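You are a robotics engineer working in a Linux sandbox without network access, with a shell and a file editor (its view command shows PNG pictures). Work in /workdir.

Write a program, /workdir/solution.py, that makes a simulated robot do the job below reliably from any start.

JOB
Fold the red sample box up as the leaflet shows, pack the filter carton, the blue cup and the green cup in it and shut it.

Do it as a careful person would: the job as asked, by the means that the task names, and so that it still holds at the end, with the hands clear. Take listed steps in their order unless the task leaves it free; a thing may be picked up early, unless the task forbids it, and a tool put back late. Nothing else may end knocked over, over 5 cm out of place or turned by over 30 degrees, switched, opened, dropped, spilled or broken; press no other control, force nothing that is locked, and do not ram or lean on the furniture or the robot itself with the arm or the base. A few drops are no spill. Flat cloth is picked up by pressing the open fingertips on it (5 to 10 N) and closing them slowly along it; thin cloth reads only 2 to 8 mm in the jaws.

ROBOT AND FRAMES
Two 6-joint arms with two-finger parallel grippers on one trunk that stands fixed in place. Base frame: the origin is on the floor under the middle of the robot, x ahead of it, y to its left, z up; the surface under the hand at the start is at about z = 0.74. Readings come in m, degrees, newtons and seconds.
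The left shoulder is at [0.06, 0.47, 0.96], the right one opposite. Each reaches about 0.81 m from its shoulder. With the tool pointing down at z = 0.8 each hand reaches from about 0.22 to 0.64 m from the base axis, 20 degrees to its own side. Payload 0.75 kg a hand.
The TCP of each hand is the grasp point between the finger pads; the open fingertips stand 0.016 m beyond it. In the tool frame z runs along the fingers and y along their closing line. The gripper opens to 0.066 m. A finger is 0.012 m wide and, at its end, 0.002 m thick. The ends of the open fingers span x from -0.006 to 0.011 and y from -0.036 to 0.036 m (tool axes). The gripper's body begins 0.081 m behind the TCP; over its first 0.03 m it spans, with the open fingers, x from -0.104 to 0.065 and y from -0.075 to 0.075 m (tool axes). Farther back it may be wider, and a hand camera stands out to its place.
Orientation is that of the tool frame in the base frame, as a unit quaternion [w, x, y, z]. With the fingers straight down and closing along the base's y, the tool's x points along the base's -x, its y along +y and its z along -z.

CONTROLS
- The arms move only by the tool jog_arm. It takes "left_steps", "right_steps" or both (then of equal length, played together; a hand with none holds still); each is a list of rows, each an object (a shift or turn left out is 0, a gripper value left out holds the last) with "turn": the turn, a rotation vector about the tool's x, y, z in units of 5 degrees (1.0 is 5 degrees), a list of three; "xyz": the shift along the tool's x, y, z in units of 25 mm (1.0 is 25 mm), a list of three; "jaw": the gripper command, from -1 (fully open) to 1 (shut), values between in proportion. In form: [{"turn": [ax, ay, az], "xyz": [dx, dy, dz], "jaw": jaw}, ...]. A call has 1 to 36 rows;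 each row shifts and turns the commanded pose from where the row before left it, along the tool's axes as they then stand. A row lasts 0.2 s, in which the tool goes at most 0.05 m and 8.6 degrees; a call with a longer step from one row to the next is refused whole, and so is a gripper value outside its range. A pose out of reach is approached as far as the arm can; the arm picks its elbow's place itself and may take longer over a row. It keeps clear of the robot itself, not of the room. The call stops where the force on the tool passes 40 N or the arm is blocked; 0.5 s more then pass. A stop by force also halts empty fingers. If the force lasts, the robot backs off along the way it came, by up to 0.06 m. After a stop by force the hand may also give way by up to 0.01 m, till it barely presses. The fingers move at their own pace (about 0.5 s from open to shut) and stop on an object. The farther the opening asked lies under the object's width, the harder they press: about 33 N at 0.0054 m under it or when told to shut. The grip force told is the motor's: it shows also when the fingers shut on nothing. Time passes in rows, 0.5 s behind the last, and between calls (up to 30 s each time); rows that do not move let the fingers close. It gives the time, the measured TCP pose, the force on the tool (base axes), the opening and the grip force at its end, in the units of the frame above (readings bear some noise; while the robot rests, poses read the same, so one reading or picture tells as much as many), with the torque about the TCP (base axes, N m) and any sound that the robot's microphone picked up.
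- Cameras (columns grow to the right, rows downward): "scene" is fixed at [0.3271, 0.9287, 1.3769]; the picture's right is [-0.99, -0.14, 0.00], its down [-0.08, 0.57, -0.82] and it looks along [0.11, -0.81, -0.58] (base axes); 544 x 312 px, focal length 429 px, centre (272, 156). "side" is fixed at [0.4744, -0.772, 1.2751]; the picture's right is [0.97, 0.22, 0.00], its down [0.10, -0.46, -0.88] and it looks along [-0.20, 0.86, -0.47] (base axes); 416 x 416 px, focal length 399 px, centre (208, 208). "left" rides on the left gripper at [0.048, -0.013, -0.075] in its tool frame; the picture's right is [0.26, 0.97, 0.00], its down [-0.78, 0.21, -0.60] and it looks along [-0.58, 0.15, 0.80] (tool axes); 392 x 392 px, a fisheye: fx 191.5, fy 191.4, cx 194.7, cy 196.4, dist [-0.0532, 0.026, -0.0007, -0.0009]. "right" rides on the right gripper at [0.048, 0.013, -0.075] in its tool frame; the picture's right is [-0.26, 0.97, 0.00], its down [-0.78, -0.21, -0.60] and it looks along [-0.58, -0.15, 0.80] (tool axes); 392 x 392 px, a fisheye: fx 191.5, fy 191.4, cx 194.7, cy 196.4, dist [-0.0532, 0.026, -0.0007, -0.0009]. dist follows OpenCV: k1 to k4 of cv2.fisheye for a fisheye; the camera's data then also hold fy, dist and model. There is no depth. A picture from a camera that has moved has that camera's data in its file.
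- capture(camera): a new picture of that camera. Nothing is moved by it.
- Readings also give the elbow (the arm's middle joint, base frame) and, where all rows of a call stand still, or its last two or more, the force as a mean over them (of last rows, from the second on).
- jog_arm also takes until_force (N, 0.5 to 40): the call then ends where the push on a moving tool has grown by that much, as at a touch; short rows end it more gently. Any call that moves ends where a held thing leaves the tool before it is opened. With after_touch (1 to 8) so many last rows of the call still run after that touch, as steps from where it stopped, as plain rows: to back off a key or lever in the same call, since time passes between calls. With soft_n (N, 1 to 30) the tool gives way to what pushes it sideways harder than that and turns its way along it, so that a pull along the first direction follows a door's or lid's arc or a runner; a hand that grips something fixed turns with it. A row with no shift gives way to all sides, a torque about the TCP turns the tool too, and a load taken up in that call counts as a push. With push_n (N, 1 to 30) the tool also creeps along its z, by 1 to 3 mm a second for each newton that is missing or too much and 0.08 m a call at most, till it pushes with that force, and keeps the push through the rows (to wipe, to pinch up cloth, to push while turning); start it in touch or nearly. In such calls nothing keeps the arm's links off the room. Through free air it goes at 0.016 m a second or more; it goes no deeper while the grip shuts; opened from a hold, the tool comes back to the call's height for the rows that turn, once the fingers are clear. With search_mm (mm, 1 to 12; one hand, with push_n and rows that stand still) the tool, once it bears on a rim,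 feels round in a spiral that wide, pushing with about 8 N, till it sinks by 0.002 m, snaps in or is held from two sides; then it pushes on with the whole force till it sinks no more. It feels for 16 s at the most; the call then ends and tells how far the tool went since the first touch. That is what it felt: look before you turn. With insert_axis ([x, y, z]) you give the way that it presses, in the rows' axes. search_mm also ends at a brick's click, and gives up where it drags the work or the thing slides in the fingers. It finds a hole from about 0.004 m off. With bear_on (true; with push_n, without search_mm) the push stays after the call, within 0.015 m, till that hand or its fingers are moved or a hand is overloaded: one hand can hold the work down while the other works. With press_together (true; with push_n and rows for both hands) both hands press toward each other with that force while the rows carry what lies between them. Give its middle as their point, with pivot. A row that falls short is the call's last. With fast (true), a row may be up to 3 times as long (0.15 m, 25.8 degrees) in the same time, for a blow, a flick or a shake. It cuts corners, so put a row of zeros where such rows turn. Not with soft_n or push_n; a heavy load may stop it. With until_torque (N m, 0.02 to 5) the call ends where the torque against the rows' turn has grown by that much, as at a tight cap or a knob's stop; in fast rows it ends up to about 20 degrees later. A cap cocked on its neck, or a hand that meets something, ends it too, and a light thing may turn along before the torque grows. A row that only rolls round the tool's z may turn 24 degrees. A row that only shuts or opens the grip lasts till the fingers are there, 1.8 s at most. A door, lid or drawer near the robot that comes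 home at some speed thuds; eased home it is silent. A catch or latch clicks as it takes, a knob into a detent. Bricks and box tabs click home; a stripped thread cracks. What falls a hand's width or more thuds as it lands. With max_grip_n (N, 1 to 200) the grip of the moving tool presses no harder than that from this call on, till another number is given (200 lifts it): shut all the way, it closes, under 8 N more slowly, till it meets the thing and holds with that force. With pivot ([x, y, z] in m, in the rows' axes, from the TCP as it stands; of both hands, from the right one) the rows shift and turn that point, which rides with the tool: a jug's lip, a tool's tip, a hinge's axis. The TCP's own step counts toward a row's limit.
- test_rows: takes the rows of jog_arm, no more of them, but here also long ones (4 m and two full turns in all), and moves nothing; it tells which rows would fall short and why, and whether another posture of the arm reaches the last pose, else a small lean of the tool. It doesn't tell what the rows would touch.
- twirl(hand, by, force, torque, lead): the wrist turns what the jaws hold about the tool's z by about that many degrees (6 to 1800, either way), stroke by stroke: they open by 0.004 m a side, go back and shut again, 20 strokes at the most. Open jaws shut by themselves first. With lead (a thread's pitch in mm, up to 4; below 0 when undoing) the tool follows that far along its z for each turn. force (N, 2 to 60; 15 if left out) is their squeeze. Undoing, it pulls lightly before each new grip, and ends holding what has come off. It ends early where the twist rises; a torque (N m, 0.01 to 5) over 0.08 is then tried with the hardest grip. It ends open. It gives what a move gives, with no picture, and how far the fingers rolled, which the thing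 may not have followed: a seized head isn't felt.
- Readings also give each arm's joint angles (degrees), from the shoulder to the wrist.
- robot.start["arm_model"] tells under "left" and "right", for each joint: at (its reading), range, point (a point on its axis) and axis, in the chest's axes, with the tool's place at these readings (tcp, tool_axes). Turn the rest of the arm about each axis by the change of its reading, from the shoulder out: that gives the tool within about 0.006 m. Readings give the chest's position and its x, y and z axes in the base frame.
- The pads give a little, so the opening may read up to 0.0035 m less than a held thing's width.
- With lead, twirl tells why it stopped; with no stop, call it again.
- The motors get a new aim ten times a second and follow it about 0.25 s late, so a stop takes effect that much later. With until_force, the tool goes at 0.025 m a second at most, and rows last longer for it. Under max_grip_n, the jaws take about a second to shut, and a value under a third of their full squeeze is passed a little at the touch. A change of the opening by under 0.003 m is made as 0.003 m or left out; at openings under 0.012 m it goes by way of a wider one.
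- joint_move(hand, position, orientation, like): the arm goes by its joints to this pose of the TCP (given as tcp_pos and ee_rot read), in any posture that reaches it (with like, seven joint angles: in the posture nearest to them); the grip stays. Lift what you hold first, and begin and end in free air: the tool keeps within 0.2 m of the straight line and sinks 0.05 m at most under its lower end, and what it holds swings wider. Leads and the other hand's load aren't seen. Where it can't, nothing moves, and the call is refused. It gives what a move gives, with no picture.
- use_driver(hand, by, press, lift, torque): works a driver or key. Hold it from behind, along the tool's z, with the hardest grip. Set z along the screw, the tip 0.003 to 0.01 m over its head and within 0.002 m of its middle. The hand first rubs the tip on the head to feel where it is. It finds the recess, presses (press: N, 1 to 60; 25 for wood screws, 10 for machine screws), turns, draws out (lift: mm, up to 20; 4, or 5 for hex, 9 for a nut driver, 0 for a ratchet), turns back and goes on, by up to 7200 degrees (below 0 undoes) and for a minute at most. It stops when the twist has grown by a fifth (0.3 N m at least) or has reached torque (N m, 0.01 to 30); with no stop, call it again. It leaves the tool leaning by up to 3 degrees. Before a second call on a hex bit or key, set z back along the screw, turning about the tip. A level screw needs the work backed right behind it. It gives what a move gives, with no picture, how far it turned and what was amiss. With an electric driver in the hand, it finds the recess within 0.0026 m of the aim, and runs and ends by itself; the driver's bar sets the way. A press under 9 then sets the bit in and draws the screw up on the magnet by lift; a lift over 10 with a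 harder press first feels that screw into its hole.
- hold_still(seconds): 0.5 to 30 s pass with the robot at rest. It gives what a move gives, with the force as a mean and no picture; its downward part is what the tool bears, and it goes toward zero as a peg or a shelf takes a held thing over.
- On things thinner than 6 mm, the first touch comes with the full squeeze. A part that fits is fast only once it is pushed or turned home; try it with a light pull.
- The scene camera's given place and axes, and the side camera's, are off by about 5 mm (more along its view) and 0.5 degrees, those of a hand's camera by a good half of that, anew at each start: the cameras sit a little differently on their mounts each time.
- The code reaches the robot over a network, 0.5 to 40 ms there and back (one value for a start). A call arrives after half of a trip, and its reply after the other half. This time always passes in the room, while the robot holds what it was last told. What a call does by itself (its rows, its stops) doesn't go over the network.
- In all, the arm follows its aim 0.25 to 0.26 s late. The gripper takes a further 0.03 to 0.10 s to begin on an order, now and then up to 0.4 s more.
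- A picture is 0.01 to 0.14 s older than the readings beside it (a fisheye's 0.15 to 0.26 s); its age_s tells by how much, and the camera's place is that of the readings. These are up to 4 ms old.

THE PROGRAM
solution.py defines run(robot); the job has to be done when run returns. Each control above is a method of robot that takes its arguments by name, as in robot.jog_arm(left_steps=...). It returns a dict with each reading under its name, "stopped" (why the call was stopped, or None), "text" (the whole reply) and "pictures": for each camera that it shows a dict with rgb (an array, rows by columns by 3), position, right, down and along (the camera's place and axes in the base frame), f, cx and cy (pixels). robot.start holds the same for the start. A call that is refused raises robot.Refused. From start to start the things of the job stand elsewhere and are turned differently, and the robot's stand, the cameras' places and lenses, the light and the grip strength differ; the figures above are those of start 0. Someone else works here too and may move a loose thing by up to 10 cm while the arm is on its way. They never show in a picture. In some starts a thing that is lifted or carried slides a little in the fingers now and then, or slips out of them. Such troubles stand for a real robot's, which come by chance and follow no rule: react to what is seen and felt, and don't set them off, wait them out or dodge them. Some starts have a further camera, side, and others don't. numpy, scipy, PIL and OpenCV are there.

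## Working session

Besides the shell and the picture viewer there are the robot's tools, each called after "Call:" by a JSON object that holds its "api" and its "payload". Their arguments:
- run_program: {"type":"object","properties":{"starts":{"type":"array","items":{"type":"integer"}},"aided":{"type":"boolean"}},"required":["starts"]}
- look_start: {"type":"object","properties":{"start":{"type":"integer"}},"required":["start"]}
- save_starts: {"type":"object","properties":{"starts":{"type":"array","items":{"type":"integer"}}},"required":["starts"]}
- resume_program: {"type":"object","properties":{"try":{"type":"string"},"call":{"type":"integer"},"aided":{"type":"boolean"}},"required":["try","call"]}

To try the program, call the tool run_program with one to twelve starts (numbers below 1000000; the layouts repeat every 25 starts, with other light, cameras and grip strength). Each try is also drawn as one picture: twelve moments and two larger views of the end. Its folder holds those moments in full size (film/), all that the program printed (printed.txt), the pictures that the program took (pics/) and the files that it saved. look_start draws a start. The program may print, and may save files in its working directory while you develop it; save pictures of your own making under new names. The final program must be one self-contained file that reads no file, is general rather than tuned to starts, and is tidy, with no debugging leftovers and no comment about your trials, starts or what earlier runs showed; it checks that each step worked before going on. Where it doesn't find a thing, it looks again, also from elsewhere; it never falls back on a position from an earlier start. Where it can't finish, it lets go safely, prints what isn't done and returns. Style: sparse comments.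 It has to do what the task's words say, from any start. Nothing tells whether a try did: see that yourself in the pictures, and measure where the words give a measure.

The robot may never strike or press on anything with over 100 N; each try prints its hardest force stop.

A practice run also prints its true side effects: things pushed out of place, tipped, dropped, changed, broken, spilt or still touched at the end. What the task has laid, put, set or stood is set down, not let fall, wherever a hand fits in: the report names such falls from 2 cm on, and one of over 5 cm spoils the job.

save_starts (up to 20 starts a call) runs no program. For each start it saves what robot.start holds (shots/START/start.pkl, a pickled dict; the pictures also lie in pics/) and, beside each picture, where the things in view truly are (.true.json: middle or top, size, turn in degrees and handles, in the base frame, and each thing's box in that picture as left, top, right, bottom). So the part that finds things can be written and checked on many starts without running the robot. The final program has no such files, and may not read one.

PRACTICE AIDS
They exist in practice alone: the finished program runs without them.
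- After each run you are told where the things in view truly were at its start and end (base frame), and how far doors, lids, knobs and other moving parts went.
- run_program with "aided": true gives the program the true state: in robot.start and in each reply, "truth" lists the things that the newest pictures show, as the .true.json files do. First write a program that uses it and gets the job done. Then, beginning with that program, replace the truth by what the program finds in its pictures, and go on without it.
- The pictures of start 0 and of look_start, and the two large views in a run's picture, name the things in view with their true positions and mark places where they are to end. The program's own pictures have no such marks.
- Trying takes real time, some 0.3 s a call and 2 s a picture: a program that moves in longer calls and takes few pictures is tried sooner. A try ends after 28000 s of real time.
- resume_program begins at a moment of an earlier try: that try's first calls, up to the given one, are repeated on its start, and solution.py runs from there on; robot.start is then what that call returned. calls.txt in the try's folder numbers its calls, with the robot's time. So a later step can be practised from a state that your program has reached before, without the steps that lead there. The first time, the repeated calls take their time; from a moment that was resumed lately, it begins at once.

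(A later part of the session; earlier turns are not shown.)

```bash
cd /workdir && ls && wc -l src/*.py && cat mk && cat src/a_base.py
```

```text
L
__pycache__
log.txt
mk
off.py
old
pics
runs
shots
show.py
solution.py
src
start0
t10.py
t11.py
t12.py
t13.py
t14.py
t15.py
t16.py
t17.py
t18.py
t19.py
t20.py
t21.py
t22.py
t23.py
t24.py
t25.py
t26.py
t27.py
t28.py
t29.py
t30.py
t7.py
t8.py
t9.py
tl.py
v
x1.py
x2.py
x3.py
x4.py
x5.py
x6.py
x7.py
  181 src/a_base.py
  140 src/b_box.py
  188 src/c_arm.py
   63 src/d_map.py
  213 src/e_robot.py
  455 src/g_job.py
   77 src/z_dev.py
 1317 total
#!/bin/bash
# ./mk test.py [run mark]
cd /workdir; cat src/[a-z]_*.py > solution.py
if [ -n "$2" ]; then d=$(ls -d runs/$2* | tail -1); echo "STATE=$(cat $d/state_$3.txt); STAGE='$3'" >> solution.py; echo $d $(grep "MARK $3 " $d/log.txt); else echo "STATE=None; STAGE=None" >> solution.py; fi
cat $1 >> solution.py; python3 -m py_compile solution.py
"""Folds the red sample box, packs it and shuts it. Lengths are in mm, angles in degrees."""
import copy
import functools
import itertools
import re

import cv2
import numpy as np
from scipy.ndimage import binary_opening, distance_transform_edt, label, map_coordinates
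from scipy.spatial import cKDTree
from scipy.spatial.transform import Rotation

TABLE = 740.0
SIGN = {'left': 1, 'right': -1}
X, Y, Z = np.eye(3)


class Failed(Exception):
    pass


def vec(*a):
    return np.array(a, float)


def unit(v):
    return v / (np.linalg.norm(v, axis=-1, keepdims=True) + 1e-12)


def rot(v):
    return Rotation.from_rotvec(v, degrees=True).as_matrix()


def rotvec(R):
    return Rotation.from_matrix(R).as_rotvec(degrees=True)


def cos_sin(a):
    return np.cos(np.radians(a)), np.sin(np.radians(a))


def rz(a):
    c, s = cos_sin(a)
    return np.array([[c, -s, 0], [s, c, 0], [0, 0, 1]])


def ry(a):
    c, s = cos_sin(a)
    return np.array([[c, 0, s], [0, 1, 0], [-s, 0, c]])


def wrap(a):
    return (a + 180) % 360 - 180


def tool(azimuth, tilt, roll=0):
    """Fingers lean from straight down by tilt toward azimuth, rolled about their own axis."""
    return rz(azimuth) @ ry(180 - tilt) @ rz(roll)


# ---------------------------------------------------------------- kinematics

UPPER, FORE, HAND, KINK = 305.94, 300.0, 199.7, 11.31


def shoulder(side):
    return vec(60, 470 * side, 960)


def chain(side, q):
    """Points and axes of the six joints, TCP and tool axes."""
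    waist = rz(q[0])
    elbow = shoulder(side) + waist @ ry(q[1] + KINK)[:, 2] * UPPER
    fore = waist @ ry(q[1] + q[2]) @ rz(q[3])
    wrist = elbow + fore[:, 2] * FORE
    R = fore @ ry(q[4]) @ rz(q[5])
    points = np.array([shoulder(side), shoulder(side), elbow, wrist, wrist, wrist])
    axes = np.array([Z, waist[:, 1], waist[:, 1], fore[:, 2], fore[:, 1], R[:, 2]])
    return points, axes, wrist + R[:, 2] * HAND, R


def forward(side, q):
    return chain(side, q)[2:]


def inverse(side, p, R):
    d = p - R[:, 2] * HAND - shoulder(side)
    bend = np.arccos(np.clip((d @ d - UPPER ** 2 - FORE ** 2) / (2 * UPPER * FORE), -1, 1))
    lean = np.arctan2(np.hypot(d[0], d[1]), d[2]) - np.arctan2(FORE * np.sin(bend), UPPER + FORE * np.cos(bend))
    waist, lean, bend = np.degrees([np.arctan2(d[1], d[0]), lean, bend])
    M = (rz(waist) @ ry(lean + bend)).T @ R
    w = np.degrees([np.arctan2(M[1, 2], M[0, 2]), np.arccos(np.clip(M[2, 2], -1, 1)), np.arctan2(M[2, 1], -M[2, 0])])
    return np.r_[waist, lean - KINK, bend + KINK, w]


def jacobian(side, q, point=np.zeros(3)):
    """Shift of a point of the tool (mm) and its turn (degrees) for each degree of the joints."""
    points, axes, p, R = chain(side, q)
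    return np.r_[np.radians(np.cross(axes, p + R @ point - points).T), axes.T]


# ---------------------------------------------------------------- pictures

class Camera:
    def __init__(self, picture):
        self.rgb = picture['rgb']
        self.p = np.array(picture['position']) * 1000
        u, _, v = np.linalg.svd(np.array([picture[k] for k in ('right', 'down', 'along')]).T)
        self.R = u @ v
        self.f = vec(picture['f'], picture.get('fy', picture['f']))
        self.c = vec(picture['cx'], picture['cy'])
        self.dist = picture['dist'] if picture.get('model') == 'fisheye' else None

    def bend(self, a):
        return a * (1 + sum(k * a ** (2 * i + 2) for i, k in enumerate(self.dist)))

    def project(self, points, move=None):
        """Pixels of the points; move is a further shift and turn of the camera."""
        p, R = (self.p, self.R) if move is None else (self.p + move[:3], rot(move[3:]) @ self.R)
        c = (points - p) @ R
        if self.dist is None:
            return self.c + self.f * c[..., :2] / np.maximum(c[..., 2:], 1e-3)
        r = np.linalg.norm(c[..., :2], axis=-1, keepdims=True) + 1e-9
        return self.c + self.f * c[..., :2] / r * self.bend(np.minimum(np.arctan2(r, c[..., 2:]), 1.5))

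    def rays(self, pixels):
        m = (pixels - self.c) / self.f
        if self.dist is None:
            return unit(np.concatenate([m, np.ones_like(m[..., :1])], -1)) @ self.R.T
        a = np.linspace(0, 1.6, 400)
        a = np.interp(np.linalg.norm(m, axis=-1, keepdims=True), self.bend(a), a)
        return np.concatenate([unit(m) * np.sin(a), np.cos(a)], -1) @ self.R.T

    def covers(self, pixels, margin=3):
        h, w = self.rgb.shape[:2]
        inside = (pixels >= margin).all(-1) & (pixels < vec(w, h) - 1 - margin).all(-1)
        return inside if self.dist is None else inside & (np.linalg.norm(pixels - self.c, axis=-1) < 193 - margin)

    def move(self, move):
        self.p, self.R = self.p + move[:3], rot(move[3:]) @ self.R


def sample(image, pixels):
    return map_coordinates(image, [pixels[..., 1], pixels[..., 0]], order=1, mode='nearest')


def along(corners, spacing, closed=False):
    """Evenly spread points of a polyline, with its direction at each."""
    corners = np.array(corners, float)
    points, ways = [], []
    for a, b in zip(corners, np.roll(corners, -1, 0) if closed else corners[1:]):
        n = int(round(np.linalg.norm(b - a) / spacing))
        points += [a + (b - a) * (i + 0.5) / n for i in range(n)]
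        ways += [unit(b - a)] * n
    return np.array(points), np.array(ways)


def normals(camera, points, ways, outward, move=None):
    pixels = camera.project(points, move)
    t = unit(camera.project(points + ways, move) - pixels)
    n = np.c_[t[:, 1], -t[:, 0]]
    return pixels, n * np.sign(((camera.project(points + outward, move) - pixels) * n).sum(1, keepdims=True))


def find_drops(image, pixels, n, reach):
    """Where the image falls most steeply along each normal, and by how much."""
    s = np.arange(-reach - 1, reach + 1.01, 0.25)
    profile = sample(image, pixels[:, None] + n[:, None] * s[:, None])
    drop = profile[:, :-8] - profile[:, 8:]
    return pixels + n * s[4:-4][drop.argmax(1)][:, None], drop.max(1)


def robust_step(residual, x, scale, prior, rounds=3):
    """Gauss-Newton with outliers played down; prior is the expected size of each unknown."""
    for _ in range(rounds):
        r = residual(x)
        J = np.array([(residual(x + d * 0.01) - r) / 0.01 for d in np.eye(len(x))]).T
        w = 1 / (1 + (r / scale) ** 2) / scale ** 2
        H = J.T @ (J * w[:, None])
        x = x - np.linalg.solve(H + np.diag(1 / prior ** 2), J.T @ (w * r) + x / prior ** 2)
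    return x, H
```

```bash
cd /workdir && cat src/b_box.py && cat src/c_arm.py
```

```text
# ---------------------------------------------------------------- the box
# Box frame: origin under the middle of the base, x toward the lid, y to the left.

CARD = 3.0


def mirrored(half):
    return list(half) + [(x, -y) for x, y in half[::-1]]


def make_panels():
    """name: (parent, point of the crease, way from the crease to the free edge, flat outline)"""
    panels = {
        'base': (None, (0, 0), (1, 0), mirrored([(-64.1, 91.2), (64, 91.2)])),
        'front': ('base', (-64.1, 0), (-1, 0), mirrored([(-113.3, 92.7), (-64.1, 92.7)])),
        'top': ('front', (-113.3, 0), (-1, 0), mirrored([(-119.3, 90), (-113.3, 90)])),
        'inner': ('top', (-119.3, 0), (-1, 0), mirrored([(-166.2, 86.5), (-119.3, 89.2)])),
        'back': ('base', (64, 0), (1, 0), mirrored([(64, 92.7), (113, 92.7)])),
        'lid': ('back', (113, 0), (1, 0), mirrored([(113, 88), (231, 88)])),
        'flap': ('lid', (231, 0), (1, 0), mirrored([(231, 82.6), (272.5, 71.4)]))}
    for s in (1, -1):
        for name, parent, at, way, outline in (
                ('side', 'base', (0, 91.2), (0, 1), [(-60.8, 91.2), (-60.8, 141), (60.8, 141), (60.8, 91.2)]),
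                ('front ear', ('side', s), (-60.8, 117), (-1, 0),
                 [(-60.8, 94.5), (-120.7, 94.5), (-120.7, 129), (-100, 139.3), (-60.8, 139.3)]),
                ('back ear', ('side', s), (60.8, 117), (1, 0),
                 [(60.8, 139.3), (97.5, 139.3), (117.8, 129), (117.8, 94.5), (60.8, 94.5)]),
                ('wing', 'lid', (171, 86.7), (0, 1),
                 [(119.5, 86.7), (121.2, 94), (126.2, 102.5), (142.3, 117.6), (164, 128.5), (209.4, 128.5), (224.7, 86.7)])):
            panels[name, s] = parent, at * vec(1, s), way * vec(1, s), np.array(outline)[::s] * (1, s)
    return {k: (parent, np.r_[at, CARD / 2], np.r_[way, 0.0], np.array(outline, float))
            for k, (parent, at, way, outline) in panels.items()}


PANELS = make_panels()
OUTLINE = np.array(mirrored([
    (-166.2, 32.5), (-169.3, 33.5), (-169.3, 66), (-166.2, 67.3), (-166.2, 86.5), (-120.7, 89.2), (-120.7, 129),
    (-100, 139.3), (-61, 139.3), (-61, 140.9), (61, 140.9), (61, 139.3), (97.5, 139.3), (117.8, 129), (117.8, 94.5),
    (119.5, 87), (121.2, 94), (126.2, 102.5), (142.3, 117.6), (164, 128.5), (209.4, 128.5), (224.2, 88.4),
    (231.4, 88.4), (231.4, 82.6), (272.5, 71.4)]))
RIM, RIM_WAY = along(np.c_[OUTLINE, np.full(len(OUTLINE), CARD)], 5, closed=True)
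RIM, RIM_WAY = (a[(abs(abs(RIM[:, 0]) - 119) > 3) | (abs(RIM[:, 1]) > 97)] for a in (RIM, RIM_WAY))
RIM_OUT = np.cross(Z, RIM_WAY)


class Box:
    def __init__(self, x, y, yaw):
        self.pose = vec(x, y, yaw)
        self.angles = dict.fromkeys(PANELS, 0.0)

    @property
    def R(self):
        return rz(self.pose[2])

    def world(self, *point):
        """Base-frame place of a point, or of an array of points, given in the box frame."""
        return np.squeeze(np.array(point, float)) @ self.R.T + vec(*self.pose[:2], TABLE)

    def local(self, points):
        return (points - vec(*self.pose[:2], TABLE)) @ self.R

    def frames(self, angles=None):
        """For each panel the turn and shift that take its flat points into the base frame."""
        angles = {**self.angles, **(angles or {})}
        frames = {None: (self.R, self.world(0, 0, 0))}
        for name, (parent, at, way, _) in PANELS.items():
            R, t = frames[parent]
            fold = rot(np.cross(way, Z) * angles[name]) if angles[name] else np.eye(3)
            frames[name] = R @ fold, t + R @ (at - fold @ at)
        return frames

    def point(self, name, reach, slide=0.0, above=0.0, angles=None):
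        """A point of a panel: reach from its crease, slide along it, above its inner face."""
        _, at, way, _ = PANELS[name]
        R, t = self.frames(angles)[name]
        return R @ (at + way * reach + abs(np.cross(way, Z)) * slide + Z * above) + t

    def distance(self, points, angles=None, skip=()):
        frames, nearest = self.frames(angles), np.inf
        for name, (_, _, _, outline) in PANELS.items():
            if name not in skip:
                R, t = frames[name]
                nearest = np.minimum(nearest, block_distance((points - t) @ R, np.r_[outline.min(0), 0],
                                                             np.r_[outline.max(0), CARD]))
        return nearest


def block_distance(points, low, high):
    d = np.maximum(low - points, points - high)
    return np.linalg.norm(np.maximum(d, 0), axis=-1) + np.minimum(d.max(-1), 0)


def redness(rgb):
    f = cv2.GaussianBlur(rgb.astype(np.float32), (0, 0), 0.7)
    return (f[..., 0] - f[..., 1]) / (f[..., 0] + f[..., 1] + 30)


def sight_blank(camera, box, search=7):
    """The move of the camera that lays the flat blank's outline on its picture, and how firmly it is known."""
    red, light = redness(camera.rgb), camera.rgb.max(2).astype(np.float32)
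    points, ways, out = box.world(RIM), RIM_WAY @ box.R.T, RIM_OUT @ box.R.T
    seen = np.where(light > 0.45 * np.median(light[60:250, 100:290]), red, np.nan)
    pixels, n = normals(camera, points[::3], ways[::3], out[::3])
    pairs = camera.p + 100 * camera.rays(np.array([pixels - 4 * n, pixels + 4 * n]))
    steps = np.arange(-search, search + 0.1, 1.4)
    best, move = -1, None
    for turn in np.stack(np.meshgrid(steps, steps, steps[::2]), -1).reshape(-1, 3):
        trial = np.r_[0, 0, 0, camera.R @ turn]
        inner, outer = sample(seen, camera.project(pairs, trial))
        score = np.nansum(np.clip(inner - outer, -0.15, 0.15))
        if score > best:
            best, move = score, trial
    for reach in (10, 7, 5, 3, 2):
        pixels, n = normals(camera, points, ways, out, move)
        edge, drop = find_drops(red, pixels, n, reach)
        good = (drop > 0.07) & np.isfinite(sample(seen, edge + 3 * n)) & camera.covers(edge)
        if good.sum() < 50:
            return None

        def residual(m):
            return ((camera.project(points[good], m) - edge[good]) * n[good]).sum(1)
        move, firmness = robust_step(residual, move, reach / 4, vec(30, 30, 30, 10, 10, 10))
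    return (move, firmness) if (np.abs(residual(move)) < 0.7).sum() >= 50 else None


class Item:
    def __init__(self, name, size, pose):
        self.name, self.size, self.pose, self.z = name, vec(*size), vec(*pose), TABLE
        self.round = size[0] == size[1]

    def distance(self, points):
        local = (points - vec(*self.pose[:2], self.z)) @ rz(self.pose[2])
        if self.round:
            local = np.stack([np.hypot(local[..., 0], local[..., 1]), 0 * local[..., 1], local[..., 2]], -1)
        return block_distance(local, self.size * (-0.5, -0.5, 0), self.size * (0.5, 0.5, 1))


SIZES = {'filter carton': (75, 36, 30), 'blue cup': (42, 42, 32), 'green cup': (52, 52, 29)}


# ---------------------------------------------------------------- the arms

OPEN = 66.0
DEAD_BAND = vec(0.12, 0.8, 0.43, 0.2, 0.22, 0.15)
SAG = vec(0, 1.0, 0.5, 0, 0, 0)
GIVE = vec(0.7, 0.2, 0.2, 0.3, 0.05, 0.3)  # degrees for each N m
BLOCKS = np.array([((-22, -78, -95), (22, 78, -70)), ((40, -28, -95), (65, 28, -70)),
                   ((-120, -21, -135), (-35, 21, -90)), ((-35, -35, -230), (35, 35, -95))])
FINGER_EDGES = (([(-1.2, 33.3, 11.7), (-15.9, 37, -30.3)], (-1, -1, 0)),
                ([(1.9, 33, 14.7), (6.9, 33, 14.7)], (0, -1, 1)),
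                ([(9.6, 37, 11.7), (15, 46.3, -13.3)], (1, 0, 0.5)))


def tip(finger=0, gap=OPEN):
    """The end of the finger on the tool's +y or -y side, or (0) the middle between them."""
    return vec(4.5, finger * (gap / 2 + 1), 16.2)


@functools.lru_cache(None)
def finger_points(finger, gap, spacing):
    """Points on the four edges of a finger, in the tool frame."""
    rings = [[(x, finger * (gap / 2 + y), z) for x in xs for y in ys]
             for z, xs, ys in ((16.2, (0, 10), (0, 2)), (-28, (-16, 20), (4, 22)), (-68, (-27, 30), (7, 28)))]
    return np.vstack([rings[0]] + [along(edge, spacing)[0] for edge in zip(*rings)])


@functools.lru_cache(None)
def hull(gap):
    """Points on the outside of the gripper, in the tool frame."""
    points = [*finger_points(1, gap, 10), *finger_points(-1, gap, 10)]
    for low, high in BLOCKS:
        axes = [np.linspace(a, b, 2 + (b - a) // 30) for a, b in zip(low, high)]
        points += list(np.stack(np.meshgrid(*axes), -1).reshape(-1, 3))
    return np.array(points)


class Way:
    """A pose to pass: the tool's point `at` lies at p. push is a force to exert there, gap the jaws' opening."""

    def __init__(self, p, R, at=(0, 0, 0), push=(0, 0, 0), gap=None):
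        self.at, self.R, self.push, self.gap = vec(*at), R, vec(*push), gap
        self.tcp = p - R @ self.at

    @property
    def point(self):
        return self.tcp + self.R @ self.at

    def shifted(self, shift, push=(0, 0, 0)):
        return Way(self.point + shift, self.R, self.at, push, self.gap)

    def swung(self, hinge, turn):
        return Way(hinge + rot(turn) @ (self.point - hinge), rot(turn) @ self.R, self.at, self.push, self.gap)


class Arm:
    def __init__(self, name, reply):
        self.name, self.side = name, SIGN[name]
        self.offsets = np.zeros(18)  # of the joints, the shoulder's place and turn, the camera's place and turn
        self.gap, self.middle, self.holding = OPEN, SAG.copy(), None
        self.read(reply)
        p, R = forward(self.side, self.q)
        camera = Camera(reply['pictures'][name])
        self.mount = vec(48.1, -12.8 * self.side, -74.9), R.T @ camera.R
        self.restart()

    def read(self, reply):
        turn = Rotation.from_quat(np.roll(reply[self.name + '_ee_rot'], -1)).as_matrix()
        self.q = inverse(self.side, np.array(reply[self.name + '_tcp_pos']) * 1000, turn)
        self.readings, self.force = reply[self.name + '_joint angles'], np.array(reply[self.name + '_force'])
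        self.width = reply[self.name + '_gripper_width'] * 1000

    def restart(self):
        self.sent, self.aim = self.q, self.q
        self.heading, self.run, self.push, self.at = np.zeros(6), np.zeros(6), np.zeros(3), np.zeros(3)

    def pose(self, q=None, offsets=None):
        """Where the TCP truly is at these joint readings."""
        o = self.offsets if offsets is None else offsets
        p, R = forward(self.side, (self.q if q is None else q) + o[:6])
        lean, pivot = rot(o[9:12]), shoulder(self.side)
        return lean @ (p - pivot) + pivot + o[6:9], lean @ R

    def joints(self, p, R):
        o = self.offsets
        lean, pivot = rot(o[9:12]), shoulder(self.side)
        return inverse(self.side, (p - pivot - o[6:9]) @ lean + pivot, lean.T @ R) - o[:6]

    def camera_pose(self, q=None, offsets=None):
        o = self.offsets if offsets is None else offsets
        p, R = self.pose(q, o)
        return p + R @ (self.mount[0] + o[12:15]), R @ rot(o[15:]) @ self.mount[1]

    def where(self, at):
        p, R = self.pose()
        return p + R @ at

    def body(self, q=None, gap=None):
        p, R = self.pose(self.aim if q is None else q)
        return p + hull(self.gap if gap is None else gap) @ R.T

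    def row(self, q, gap, push=np.zeros(3), at=np.zeros(3)):
        """The next row toward joint readings q, led by what friction, sag and the push will take off it."""
        step, self.aim, self.gap, self.push, self.at = q - self.aim, q, gap, push, at
        self.heading = np.clip(self.heading + step / 0.08, -1, 1)
        self.run = np.where(self.run * step >= 0, self.run + step, step)
        torque = np.degrees(jacobian(self.side, q, at)[:3].T @ push) / 1000
        p0, R0 = forward(self.side, self.sent)
        self.sent = q + DEAD_BAND * self.heading - self.middle + GIVE * torque
        p, R = forward(self.side, self.sent)
        return {'xyz': (R0.T @ (p - p0) / 25).tolist(), 'turn': (rotvec(R0.T @ R) / 5).tolist(),
                'jaw': float(1 - 2 * self.gap / OPEN)}

    def learn(self):
        """After a move through free air: where the joints come to rest beside their aim."""
        rest = np.clip(self.q - self.sent + DEAD_BAND * self.heading, SAG - 1, SAG + 1)
        self.middle += 0.6 * (rest - self.middle) * (abs(self.run) > 0.5)

    def correct(self):
        """Leads the joints on that rest beside their aim."""
        miss = self.q - self.aim
        off = abs(miss) > 0.07
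        self.middle = np.clip(self.middle + miss * off * 0.8, SAG - 1, SAG + 1)
        self.heading = np.where(off, -np.sign(miss), self.heading)

    def fit_fingers(self, cameras):
        """The camera's shift on its mount, from where the open fingers stand in its pictures."""
        light = np.percentile([c.rgb.max(2) for c in cameras], 75, axis=0).astype(np.float32)
        dark = -np.log(cv2.GaussianBlur(light, (0, 0), 0.7) + 10)
        camera = copy.copy(cameras[0])
        camera.p, camera.R = self.mount
        points, ways, out = [], [], []
        for flip in (vec(1, 1, 1), vec(1, -1, 1)):
            for (a, b), side in FINGER_EDGES:
                points += list(np.linspace(a, b, 8) * flip)
                ways += [unit(np.subtract(b, a)) * flip] * 8
                out += [side * flip] * 8
        points, ways, out = np.array(points), np.array(ways), np.array(out)
        shifts = np.stack(np.meshgrid(*[np.arange(-9, 9.1, 1.5)] * 3), -1).reshape(-1, 1, 3)
        pixels, n = camera.project(points - shifts), normals(camera, points, ways, out)[1]
        contrast = np.clip(sample(dark, pixels - 2 * n) - sample(dark, pixels + 2 * n), 0, 0.5)
        move = np.r_[shifts[contrast.sum(1).argmax(), 0], 0, 0, 0]
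        for reach in (4, 3, 2):
            pixels, n = normals(camera, points, ways, out, move)
            edge, drop = find_drops(dark, pixels, n, reach)
            move, firmness = robust_step(lambda m: ((camera.project(points, m) - edge) * n).sum(1)[drop > 0.15],
                                         move, reach / 4, vec(3, 3, 3, 0.3, 0.3, 0.3))
        return move, firmness


def apart(a, b):
    """The room between two grippers, each given as TCP, axes and opening."""
    room = np.inf
    for (p, R, gap), (other, turn, opening) in ((a, b), (b, a)):
        points = (other + hull(opening) @ turn.T - p) @ R
        jaws = [((-w, -gap / 2 - d, low), (w, gap / 2 + d, high)) for w, d, low, high in ((28, 28, -70, -20), (17, 17, -20, 16))]
        room = min(room, *(block_distance(points, *np.array(block)).min() for block in [*BLOCKS, *jaws]))
    return room


def slack(q):
    """How many degrees the joints are inside their comfortable range."""
    return min(q[2] - 32, 150 - q[2], 130 - abs(q[3]), q[4] - 14, 118 - q[4], 168 - abs(q[5]), 64 - q[1])


def weights(firmness, slack):
    """Turns an error into standard deviations, given how firmly it was measured and the model's own slack."""
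    return np.linalg.cholesky(np.linalg.inv(np.linalg.inv(firmness + 1e-6 * np.eye(6)) + np.diag(slack ** 2))).T


OFFSET_SIZES = 2 * vec(0.7, 0.5, 0.5, 3, 3, 3, 3, 3, 2, 0.25, 0.25, 0.01, 3, 3, 3, 0.3, 0.3, 0.3)


def calibrate(arms, views, fingers, pose):
    """Fits the arms' offsets and the blank's pose to views: (arm, readings, camera in the box frame, weights)."""
    def residual(x):
        offsets, box = dict(zip(arms, x[:36].reshape(2, 18))), Box(*pose + x[36:])
        out = [W @ (offsets[arm][12:] - move) for arm, (move, W) in fingers.items()]
        for arm, q, (p, R), W in views:
            cp, cR = arm.camera_pose(q, offsets[arm])
            out.append(W @ np.r_[cp - box.world(p), rotvec(cR @ (box.R @ R).T)])
        return np.concatenate(out)
    x = np.r_[arms[0].offsets, arms[1].offsets, 0, 0, 0]
    for scale in (20, 6, 2):
        x, _ = robust_step(residual, x, scale, np.r_[OFFSET_SIZES, OFFSET_SIZES, 50, 50, 50], 2)
    arms[0].offsets, arms[1].offsets = x[:36].reshape(2, 18)
    return pose + x[36:], np.linalg.norm(residual(x)[12:].reshape(-1, 6), axis=1)
```

```bash
cd /workdir && cat src/d_map.py src/e_robot.py src/z_dev.py
```

```text
# ---------------------------------------------------------------- the table from above

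CELL = 5.0
GROUND = np.stack([*np.mgrid[0:900:CELL, -650:650:CELL], np.full((180, 260), TABLE)], -1)


def ground_view(camera, height=0.0):
    """The picture laid on the table's plane, and where it shows that plane rather than the dark robot."""
    pixels = camera.project(GROUND + Z * height).astype(np.float32)
    rgb = cv2.remap(cv2.GaussianBlur(camera.rgb, (0, 0), 0.8), pixels[..., 0], pixels[..., 1], cv2.INTER_LINEAR)
    shown = camera.covers(pixels)
    middle = shown & (abs(GROUND[..., 0] - 450) < 200) & (abs(GROUND[..., 1] + 50) < 350)
    if middle.sum() < 100:
        return rgb, shown & False, middle
    shown &= rgb.max(2) > 0.5 * np.percentile(rgb.max(2)[middle], 70)
    return rgb, shown, shown & middle


def find_blank(cameras):
    """Rough pose of the flat blank, or None."""
    votes, count = 0, 1e-3
    for camera in cameras:
        rgb, shown, middle = ground_view(camera)
        if middle.any():
            red = redness(rgb)
            table = min(np.percentile(red[middle], 25), 0.15)
            votes, count = votes + np.clip((red - table - 0.14) / 0.08, -1, 1) * shown, count + shown
    votes = np.pad((votes / np.maximum(count, 1) + 0 * GROUND[..., 0]).astype(np.float32), 60)
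    best, pose = 0.35, None
    for yaw in range(-90, 91, 3):
        inside = np.zeros((121, 121), np.uint8)
        cv2.fillPoly(inside, [np.int32((OUTLINE @ rz(yaw)[:2, :2].T / CELL + 60)[:, ::-1] * 8)], 1, shift=3)
        ring = cv2.dilate(inside, np.ones((15, 15))) - inside
        score = cv2.matchTemplate(votes, np.float32(inside / inside.sum() - ring / ring.sum()) / 2, cv2.TM_CCORR)
        if score.max() > best:
            best, pose = score.max(), np.r_[GROUND[np.unravel_index(score.argmax(), score.shape)][:2], yaw]
    return pose


def tints(rgb):
    """Red over green and green over blue, as logarithms."""
    f = np.log(rgb.astype(np.float32) + 8)
    return f[..., :2] - f[..., 1:]


def map_obstacles(cameras, box, items):
    """For each cell, the distance to whatever large thing no picture shows to be bare table."""
    beside = box.distance(GROUND)
    free = (beside < 12) | (GROUND[..., 0] < 290) | (abs(GROUND[..., 1]) > 430)
    for item in items:
        free |= item.distance(GROUND) < 20
    near = np.zeros_like(free)
    for camera in sorted(cameras, key=lambda c: c.dist is None):
        rgb, shown, _ = ground_view(camera)
        ring = shown & (beside > 20) & (beside < 120) & (GROUND[..., 0] > 260)
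        if ring.sum() > 300:
            like = np.linalg.norm(tints(rgb) - np.median(tints(rgb)[ring], 0), axis=-1) < 0.09
            free |= binary_opening(like & shown, np.ones((4, 4))) & ~(near & (camera.dist is None))
            near |= shown & (camera.dist is not None)
    patches = label(binary_opening(~free, np.ones((3, 3))))[0]
    return distance_transform_edt((patches == 0) | (np.bincount(patches.ravel()) < 400)[patches]) * CELL


# ---------------------------------------------------------------- moving

PLATE = vec(-300, -700, 775), vec(178, 700, 835)
TALL = 270.0
ASTRAY = vec(0.6, 1.3, 1.1, 1.2, 1.2, 1.2)
VIEWS = ((0, 0, 0), (-25, 15, 70), (0, 30, 110), (20, 10, -40), (-35, 35, -90), (-35, 15, -130))


class Stopped(Failed):
    pass


class Hands:
    """Both arms, what stands round them, and moves that keep clear of it."""
    carrying = False

    def __init__(self, robot):
        self.robot, self.sounds = robot, ''
        self.left, self.right = self.arms = [Arm(name, robot.start) for name in SIGN]
        self.box, self.obstacles, self.items = None, None, {}

    def other(self, arm):
        return self.left if arm is self.right else self.right

    def take(self, reply):
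        for arm in self.arms:
            arm.read(reply)
        self.sounds += str(reply.get('heard') or '')
        return reply

    def wait(self, seconds):
        self.take(self.robot.hold_still(seconds=seconds))

    def picture(self, arm):
        camera = Camera(self.robot.capture(camera=arm.name)['pictures'][arm.name])
        camera.p, camera.R = arm.camera_pose()
        return camera

    def send(self, steps, rest=0, **options):
        """Plays each arm's steps (joints, opening, push, point pushed with), then rest rows that stand still."""
        steps = {arm: s + [s[-1]] * rest for arm, s in steps.items()}
        done, count = 0, len(next(iter(steps.values())))
        for _ in range(30):
            rows = {arm.name + '_steps': [arm.row(*step) for step in s[done:done + 36]] for arm, s in steps.items()}
            stopped = self.take(self.robot.jog_arm(**rows, **options))['stopped']
            if stopped:
                # A stop drops the commands of both arms. Card that gives way in the jaws causes one, too.
                steps = {arm: steps.get(arm) or [(arm.aim, arm.gap, arm.push, arm.at)] * count for arm in self.arms}
                for arm in self.arms:
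                    arm.restart()
                if 'left the tool' not in stopped or self.carrying:
                    break
            done += max(int(re.search(r'row (\d+)', stopped + ' row 1')[1]) - 1, 0) if stopped else 36
            if done >= count:
                return
        raise Stopped(stopped)

    def move(self, paths, pace=12, rest=0):
        """Takes each arm straight through its list of ways, pace mm a row."""
        steps = {arm: [(arm.aim, arm.gap, arm.push)] for arm in paths}
        for ways in zip(*paths.values()):
            legs = [(arm, way, *arm.pose(steps[arm][-1][0]), *steps[arm][-1][1:3]) for arm, way in zip(paths, ways)]
            n = max(max(1, np.linalg.norm(way.tcp - p) / pace, np.linalg.norm(rotvec(R.T @ way.R)) / 5,
                        np.linalg.norm(way.push - push) / 4) for _, way, p, R, _, push in legs)
            for t in np.linspace(0, 1, int(np.ceil(n)) + 1)[1:]:
                for arm, way, p, R, gap, push in legs:
                    turn, point = R @ rot(rotvec(R.T @ way.R) * t), p + R @ way.at
                    q = arm.joints(point + (way.point - point) * t - turn @ way.at, turn)
                    opening = gap if way.gap is None else gap + (way.gap - gap) * t
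                    steps[arm].append((q, opening, push + (way.push - push) * t, way.at))
        self.send({arm: s[1:] for arm, s in steps.items()}, rest)

    def settle(self, arm, within=1.0):
        for _ in range(4):
            if np.linalg.norm(arm.pose()[0] - arm.pose(arm.aim)[0]) < within:
                break
            arm.correct()
            self.send({arm: [(arm.aim, arm.gap)]}, 1)

    def room_distance(self, points):
        near = block_distance(points, *PLATE)
        beside = map_coordinates(self.obstacles, ((points - GROUND[0, 0])[..., :2] / CELL).T, order=1, mode='nearest')
        near = np.minimum(near, np.maximum(beside.T, points[..., 2] - TABLE - TALL))
        for item in self.items.values():
            near = np.minimum(near, item.distance(points))
        return near

    def clearance(self, arm, q):
        points, other = arm.body(q), self.other(arm)
        return min(points[:, 2].min() - TABLE, self.room_distance(points).min(), self.box.distance(points).min(),
                   apart((*arm.pose(q), arm.gap), (*other.pose(other.aim), other.gap)))

    def travel(self, arm, way, rest=0):
        """Through free air to a way, by the joints and over whatever lies between."""
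        if way.gap is not None and way.gap < arm.gap:
            arm.gap = way.gap
        ends = [arm.pose(arm.aim), (way.tcp, way.R)]
        home = unit((shoulder(arm.side) - way.tcp) * [1, 1, 0])
        best, route = -np.inf, None
        for shift in (0 * Z, 40 * Z, 80 * Z, 140 * Z, 80 * Z + 80 * home, 200 * Z + 60 * home):
            stops = [arm.aim, *(arm.joints(p + shift, R) for p, R in ends), arm.joints(*ends[1])]
            path = np.vstack([np.linspace(a, b, 2 + int(self.rows_between(arm, a, b)))[1:]
                              for a, b in zip(stops, stops[1:]) if abs(b - a).max() > 1e-3] or [stops[-1]])
            room = [self.clearance(arm, q) for q in [arm.aim, *path]]
            score = min(room) - min(room[0], room[-1], 20) - 5 * max(0, 15 - path[:, 2].min())
            if score > best:
                best, route = score, path
            if score > -1:
                break
        steps = [(q, arm.gap) for q in route]
        if way.gap is not None and way.gap != arm.gap:
            steps += [(route[-1], way.gap)] * 3
        self.send({arm: steps}, rest)
        if (abs(arm.q - arm.aim) > ASTRAY).any():
            self.align(arm, arm.aim)
        else:
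            arm.learn()

    def align(self, arm, q):
        """Sets the arm's command anew: rows are relative, so one that fell short shifts all later ones."""
        p, R = forward(arm.side, q - arm.middle)
        self.take(self.robot.joint_move(hand=arm.name, position=(p / 1000).tolist(), like=arm.readings,
                                        orientation=np.roll(Rotation.from_matrix(R).as_quat(), 1).tolist()))
        arm.restart()
        arm.sent, arm.aim = q - arm.middle, q

    @staticmethod
    def rows_between(arm, a, b):
        v = np.array([jacobian(arm.side, q) @ (b - a) for q in (a, (a + b) / 2, b)])
        return max(np.linalg.norm(v[:, :3], axis=1).max() / 30, np.linalg.norm(v[:, 3:], axis=1).max() / 6.5,
                   abs(b - a).max() / 7)

    def park(self, arm):
        self.travel(arm, Way(vec(290, 310 * arm.side, 950), tool(-40 * arm.side, 0), gap=OPEN))

    def reachable(self, arm, ways):
        return all(slack(arm.joints(way.tcp, way.R)) >= 0 for way in ways)

    def rate(self, arm, ways, beside=(), clear=False, floor=-np.inf):
        """The least room that the ways leave to the joints' limits, the surroundings, the other hand and (clear) the box."""
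        joints = np.array([arm.joints(way.tcp, way.R) for way in ways])
        room = min(30, 2 * min(map(slack, joints)), 120 - abs(np.diff(joints, axis=0)).max(initial=0))
        for way in ways:
            if room > floor:
                gap = way.gap or 0.0
                points = way.tcp + hull(gap) @ way.R.T
                room = min(room, self.room_distance(points).min(), points[hull(gap)[:, 2] < -40, 2].min() - TABLE,
                           *(apart((way.tcp, way.R, gap), (w.tcp, w.R, w.gap or 0.0)) for w in beside))
                if clear:
                    room = min(room, self.box.distance(points[points[:, 2] > way.point[2] + 20]).min() + 12)
        return room

    def choose(self, arm, plan, *options, beside=(), clear=False):
        """Of the plan's options, each in order of preference, those that leave most room."""
        best, choice = -np.inf, None
        for index in sorted(itertools.product(*(range(len(o)) for o in options)), key=sum):
            values = [o[i] for o, i in zip(options, index)]
            if 30 - sum(index) > best:
                room = self.rate(arm, plan(*values), beside, clear, best + sum(index)) - sum(index)
                if room > best:
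                    best, choice, self.room = room, values, room + sum(index)
        log('choice', arm.name, choice, self.room)
        return choice

    def view_of(self, arm, R, points, heights=(110, 150)):
        """A clear pose, turned as R, from which the hand's camera sees most of the points."""
        camera = copy.copy(self.lens[arm.name])
        centre, best, choice = points.mean(0), -np.inf, None
        for dx, dy, z in itertools.product(range(-200, 121, 40), range(-80, 241, 40), heights):
            way = Way(vec(centre[0] + dx, centre[1] + dy * arm.side, TABLE + z), R, gap=OPEN)
            camera.p, camera.R = way.tcp + R @ arm.mount[0], R @ arm.mount[1]
            pixels = camera.project(points)
            seen = camera.covers(pixels, 15) & ((pixels[:, 1] < 140) | (abs(pixels[:, 0] - 195) < 60))
            score = (seen * np.minimum(1, 230 / np.linalg.norm(points - camera.p, axis=1)) ** 2).mean()
            if score > best and self.reachable(arm, [way]) and self.clearance(arm, arm.joints(way.tcp, R)) > 35:
                best, choice = score, way
        return choice

    def survey(self):
        """Finds the flat blank and measures the arms' errors against its outline."""
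        cameras = [Camera(p) for p in self.robot.start['pictures'].values()]
        self.lens = {name: Camera(self.robot.start['pictures'][name]) for name in SIGN}
        pose = find_blank(cameras)
        self.box = Box(*pose)
        for arm in self.arms:
            self.align(arm, arm.q)
            self.park(arm)
        self.snap('clear', *[n for n in self.robot.start['pictures'] if n not in SIGN])
        shots = []
        for arm in self.arms:
            for turn, tilt, roll in VIEWS:
                way = self.view_of(arm, tool((turn - 50) * arm.side, tilt, roll * arm.side), self.box.world(RIM))
                if way:
                    self.travel(arm, way, rest=3)
                    shots.append((arm, arm.q, self.picture(arm)))
            self.park(arm)
        fingers = {}
        for arm in self.arms:
            move, firmness = arm.fit_fingers([camera for a, _, camera in shots if a is arm])
            fingers[arm] = move, weights(firmness, vec(0.4, 0.4, 0.4, 0.1, 0.1, 0.1))
        for search in (10, 3):
            views = []
            for arm, q, camera in shots:
                camera.p, camera.R = arm.camera_pose(q)
                found = sight_blank(camera, self.box, search)
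                if found:
                    camera.move(found[0])
                    views.append((arm, q, (self.box.local(camera.p), self.box.R.T @ camera.R),
                                  weights(found[1], vec(0.4, 0.4, 0.4, 0.08, 0.08, 0.08))))
            self.box.pose, misfit = calibrate(self.arms, views, fingers, self.box.pose)
            log('cal', pose, self.box.pose, misfit)


# ================================================================ development harness
import pickle, base64, zlib, time, io, traceback
LOG = open('log.txt', 'w'); REC = []; TRUTH = {}
def log(*a):
    f = lambda x: np.round(x, 1).tolist() if isinstance(x, (np.ndarray, float, np.floating)) else x
    print(*[f(x) for x in a], file=LOG, flush=True)
SHORT = {'front wall': 'front', 'wall top': 'top', 'inner wall': 'inner', 'back wall': 'back', 'lid': 'lid', 'lid flap': 'flap'}
for _n, _s in SIGN.items():
    SHORT.update({_n + ' side': ('side', _s), _n + ' front ear': ('front ear', _s), _n + ' back ear': ('back ear', _s), _n + ' lid wing': ('wing', _s)})
def abbr(k): return k if isinstance(k, str) else ''.join(w[0] for w in k[0].split()) + 'LR'[k[1] < 0]
class Proxy:
    def __init__(s, r, n=0): s.r, s.n, s.start, s.Refused = r, n, r.start, r.Refused; s.note(r.start)
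    def note(s, rep):
        s.t = rep.get('time_s', getattr(s, 't', 0))
        for t in rep.get('truth') or []: TRUTH[t['name']] = dict(t, n=s.n)
    def __getattr__(s, k):
        def f(**a):
            if k == 'joint_move': log('align', a['hand'])
            s.n += 1; rep = getattr(s.r, k)(**a); s.note(rep); s.last = rep
            if rep.get('stopped'): log('STOP', rep['stopped'][:150])
            if rep.get('heard'): log('HEARD', rep['heard'])
            return rep
        return f
def true_angles(): return {SHORT[n[15:]]: t['now'] for n, t in TRUTH.items() if n[15:] in SHORT and 'now' in t}
def true_pose():
    b = TRUTH['red sample box']; return vec(b['centre'][0] * 1000, b['centre'][1] * 1000, wrap(b['yaw'] + 90))
def freeze(o):
    class P(pickle.Pickler):
        def persistent_id(s, x):
            if isinstance(x, Proxy): return 'robot'
            if isinstance(x, type) and globals().get(x.__name__) is x and x.__module__ == Proxy.__module__: return 'class ' + x.__name__
    f = io.BytesIO(); P(f).dump(o); return base64.b64encode(zlib.compress(f.getvalue())).decode()
def thaw(txt, robot):
    class U(pickle.Unpickler):
        def persistent_load(s, k): return robot if k == 'robot' else globals()[k[6:]]
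    return U(io.BytesIO(zlib.decompress(base64.b64decode(txt)))).load()
class Dev(Job):
    gauge = np.zeros(3); tag = ''
    def say(s, tag, *arms):
        a = true_angles(); o = []
        for arm in arms:
            at = arm.at; p, R = arm.pose(arm.aim); o += [arm.name[0], 'aim', s.box.local(p + R @ at), 'err', (arm.where(at) - p - R @ at) @ s.box.R, 'F', (arm.force @ s.box.R).round(), 'w', round(arm.width, 1)]
        d = true_pose() + s.gauge - s.box.pose if TRUTH else np.zeros(3); b = TRUTH.get('red sample box', {})
        ch = {k: v for k, v in a.items() if abs(v - s.__dict__.setdefault('said', {}).get(k, 0)) > 0.6}; s.said.update(ch)
        log(f'[{s.robot.t:.0f}]', tag, *o, ' '.join(f'{abbr(k)}={v:.0f}' for k, v in ch.items()), *(['box', d.round()] if abs(d).max() > 1.5 else []), *(['tilt', b.get('tilt'), b['centre'][2]] if b.get('tilt') else []))
    def truly(s):
        s.box.pose = true_pose() + s.gauge; s.box.angles.update(true_angles())
        for n, size in SIZES.items():
            if n in TRUTH: s.items[n] = Item(n, size, vec(*TRUTH[n]['centre'][:2], 0) * 1000 + s.gauge + TRUTH[n]['yaw'] * Z); s.items[n].z = TRUTH[n]['foot_top_z'][0] * 1000
    def look(s, *a, **k): s.truly()
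    def keep(s, name, camera, tag):
        REC.append(dict(q=[a.q for a in s.arms], cam=name, tag=tag, camera=dict(camera.__dict__), truth=dict(TRUTH), angles=true_angles(), pose=true_pose() + s.gauge if TRUTH else None, belief=(s.box.pose.copy(), dict(s.box.angles)), bodies=[a.body(a.q) for a in s.arms], gaps=[a.width for a in s.arms]))
    def picture(s, arm):
        c = super().picture(arm); s.keep(arm.name, c, s.tag); return c
    def snap(s, tag, *names):
        s.tag = tag
        for n in names or ('side', 'scene'):
            if n in SIGN: s.picture(getattr(s, n))
            else: s.keep(n, Camera(s.robot.capture(camera=n)['pictures'][n]), tag)
    def survey(s):
        super().survey()
        if TRUTH: s.gauge = s.box.pose - true_pose(); log('gauge', s.gauge, [a.offsets.round(1).tolist() for a in s.arms])
    def mark(s, name):
        log('MARK', name, s.robot.n)
        for c in s.lens.values(): c.rgb = np.zeros_like(c.rgb)
        open(f'state_{name}.txt', 'w').write(repr((s.robot.n, freeze((s.__dict__, TRUTH)))))
def run(robot):
    t0 = time.time(); job = None
    if STATE:
        robot = Proxy(robot, STATE[0]); job = Test.__new__(Test); d, T = thaw(STATE[1], robot); job.__dict__.update(d); T.update(TRUTH); TRUTH.update(T)
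    else: job = Test(Proxy(robot))
    try: job.test(STAGE)
    except Exception: log(*[l.strip()[:160] for l in traceback.format_exc().split('\n') if 'File' in l and 'line' in l or 'Error' in l or 'Failed' in l or 'Refused' in l][1:]); job.snap('error')
    finally:
        pickle.dump(REC, open('rec.pkl', 'wb')); log('END', job.robot.n, job.robot.t, 'real', round(time.time() - t0))
```

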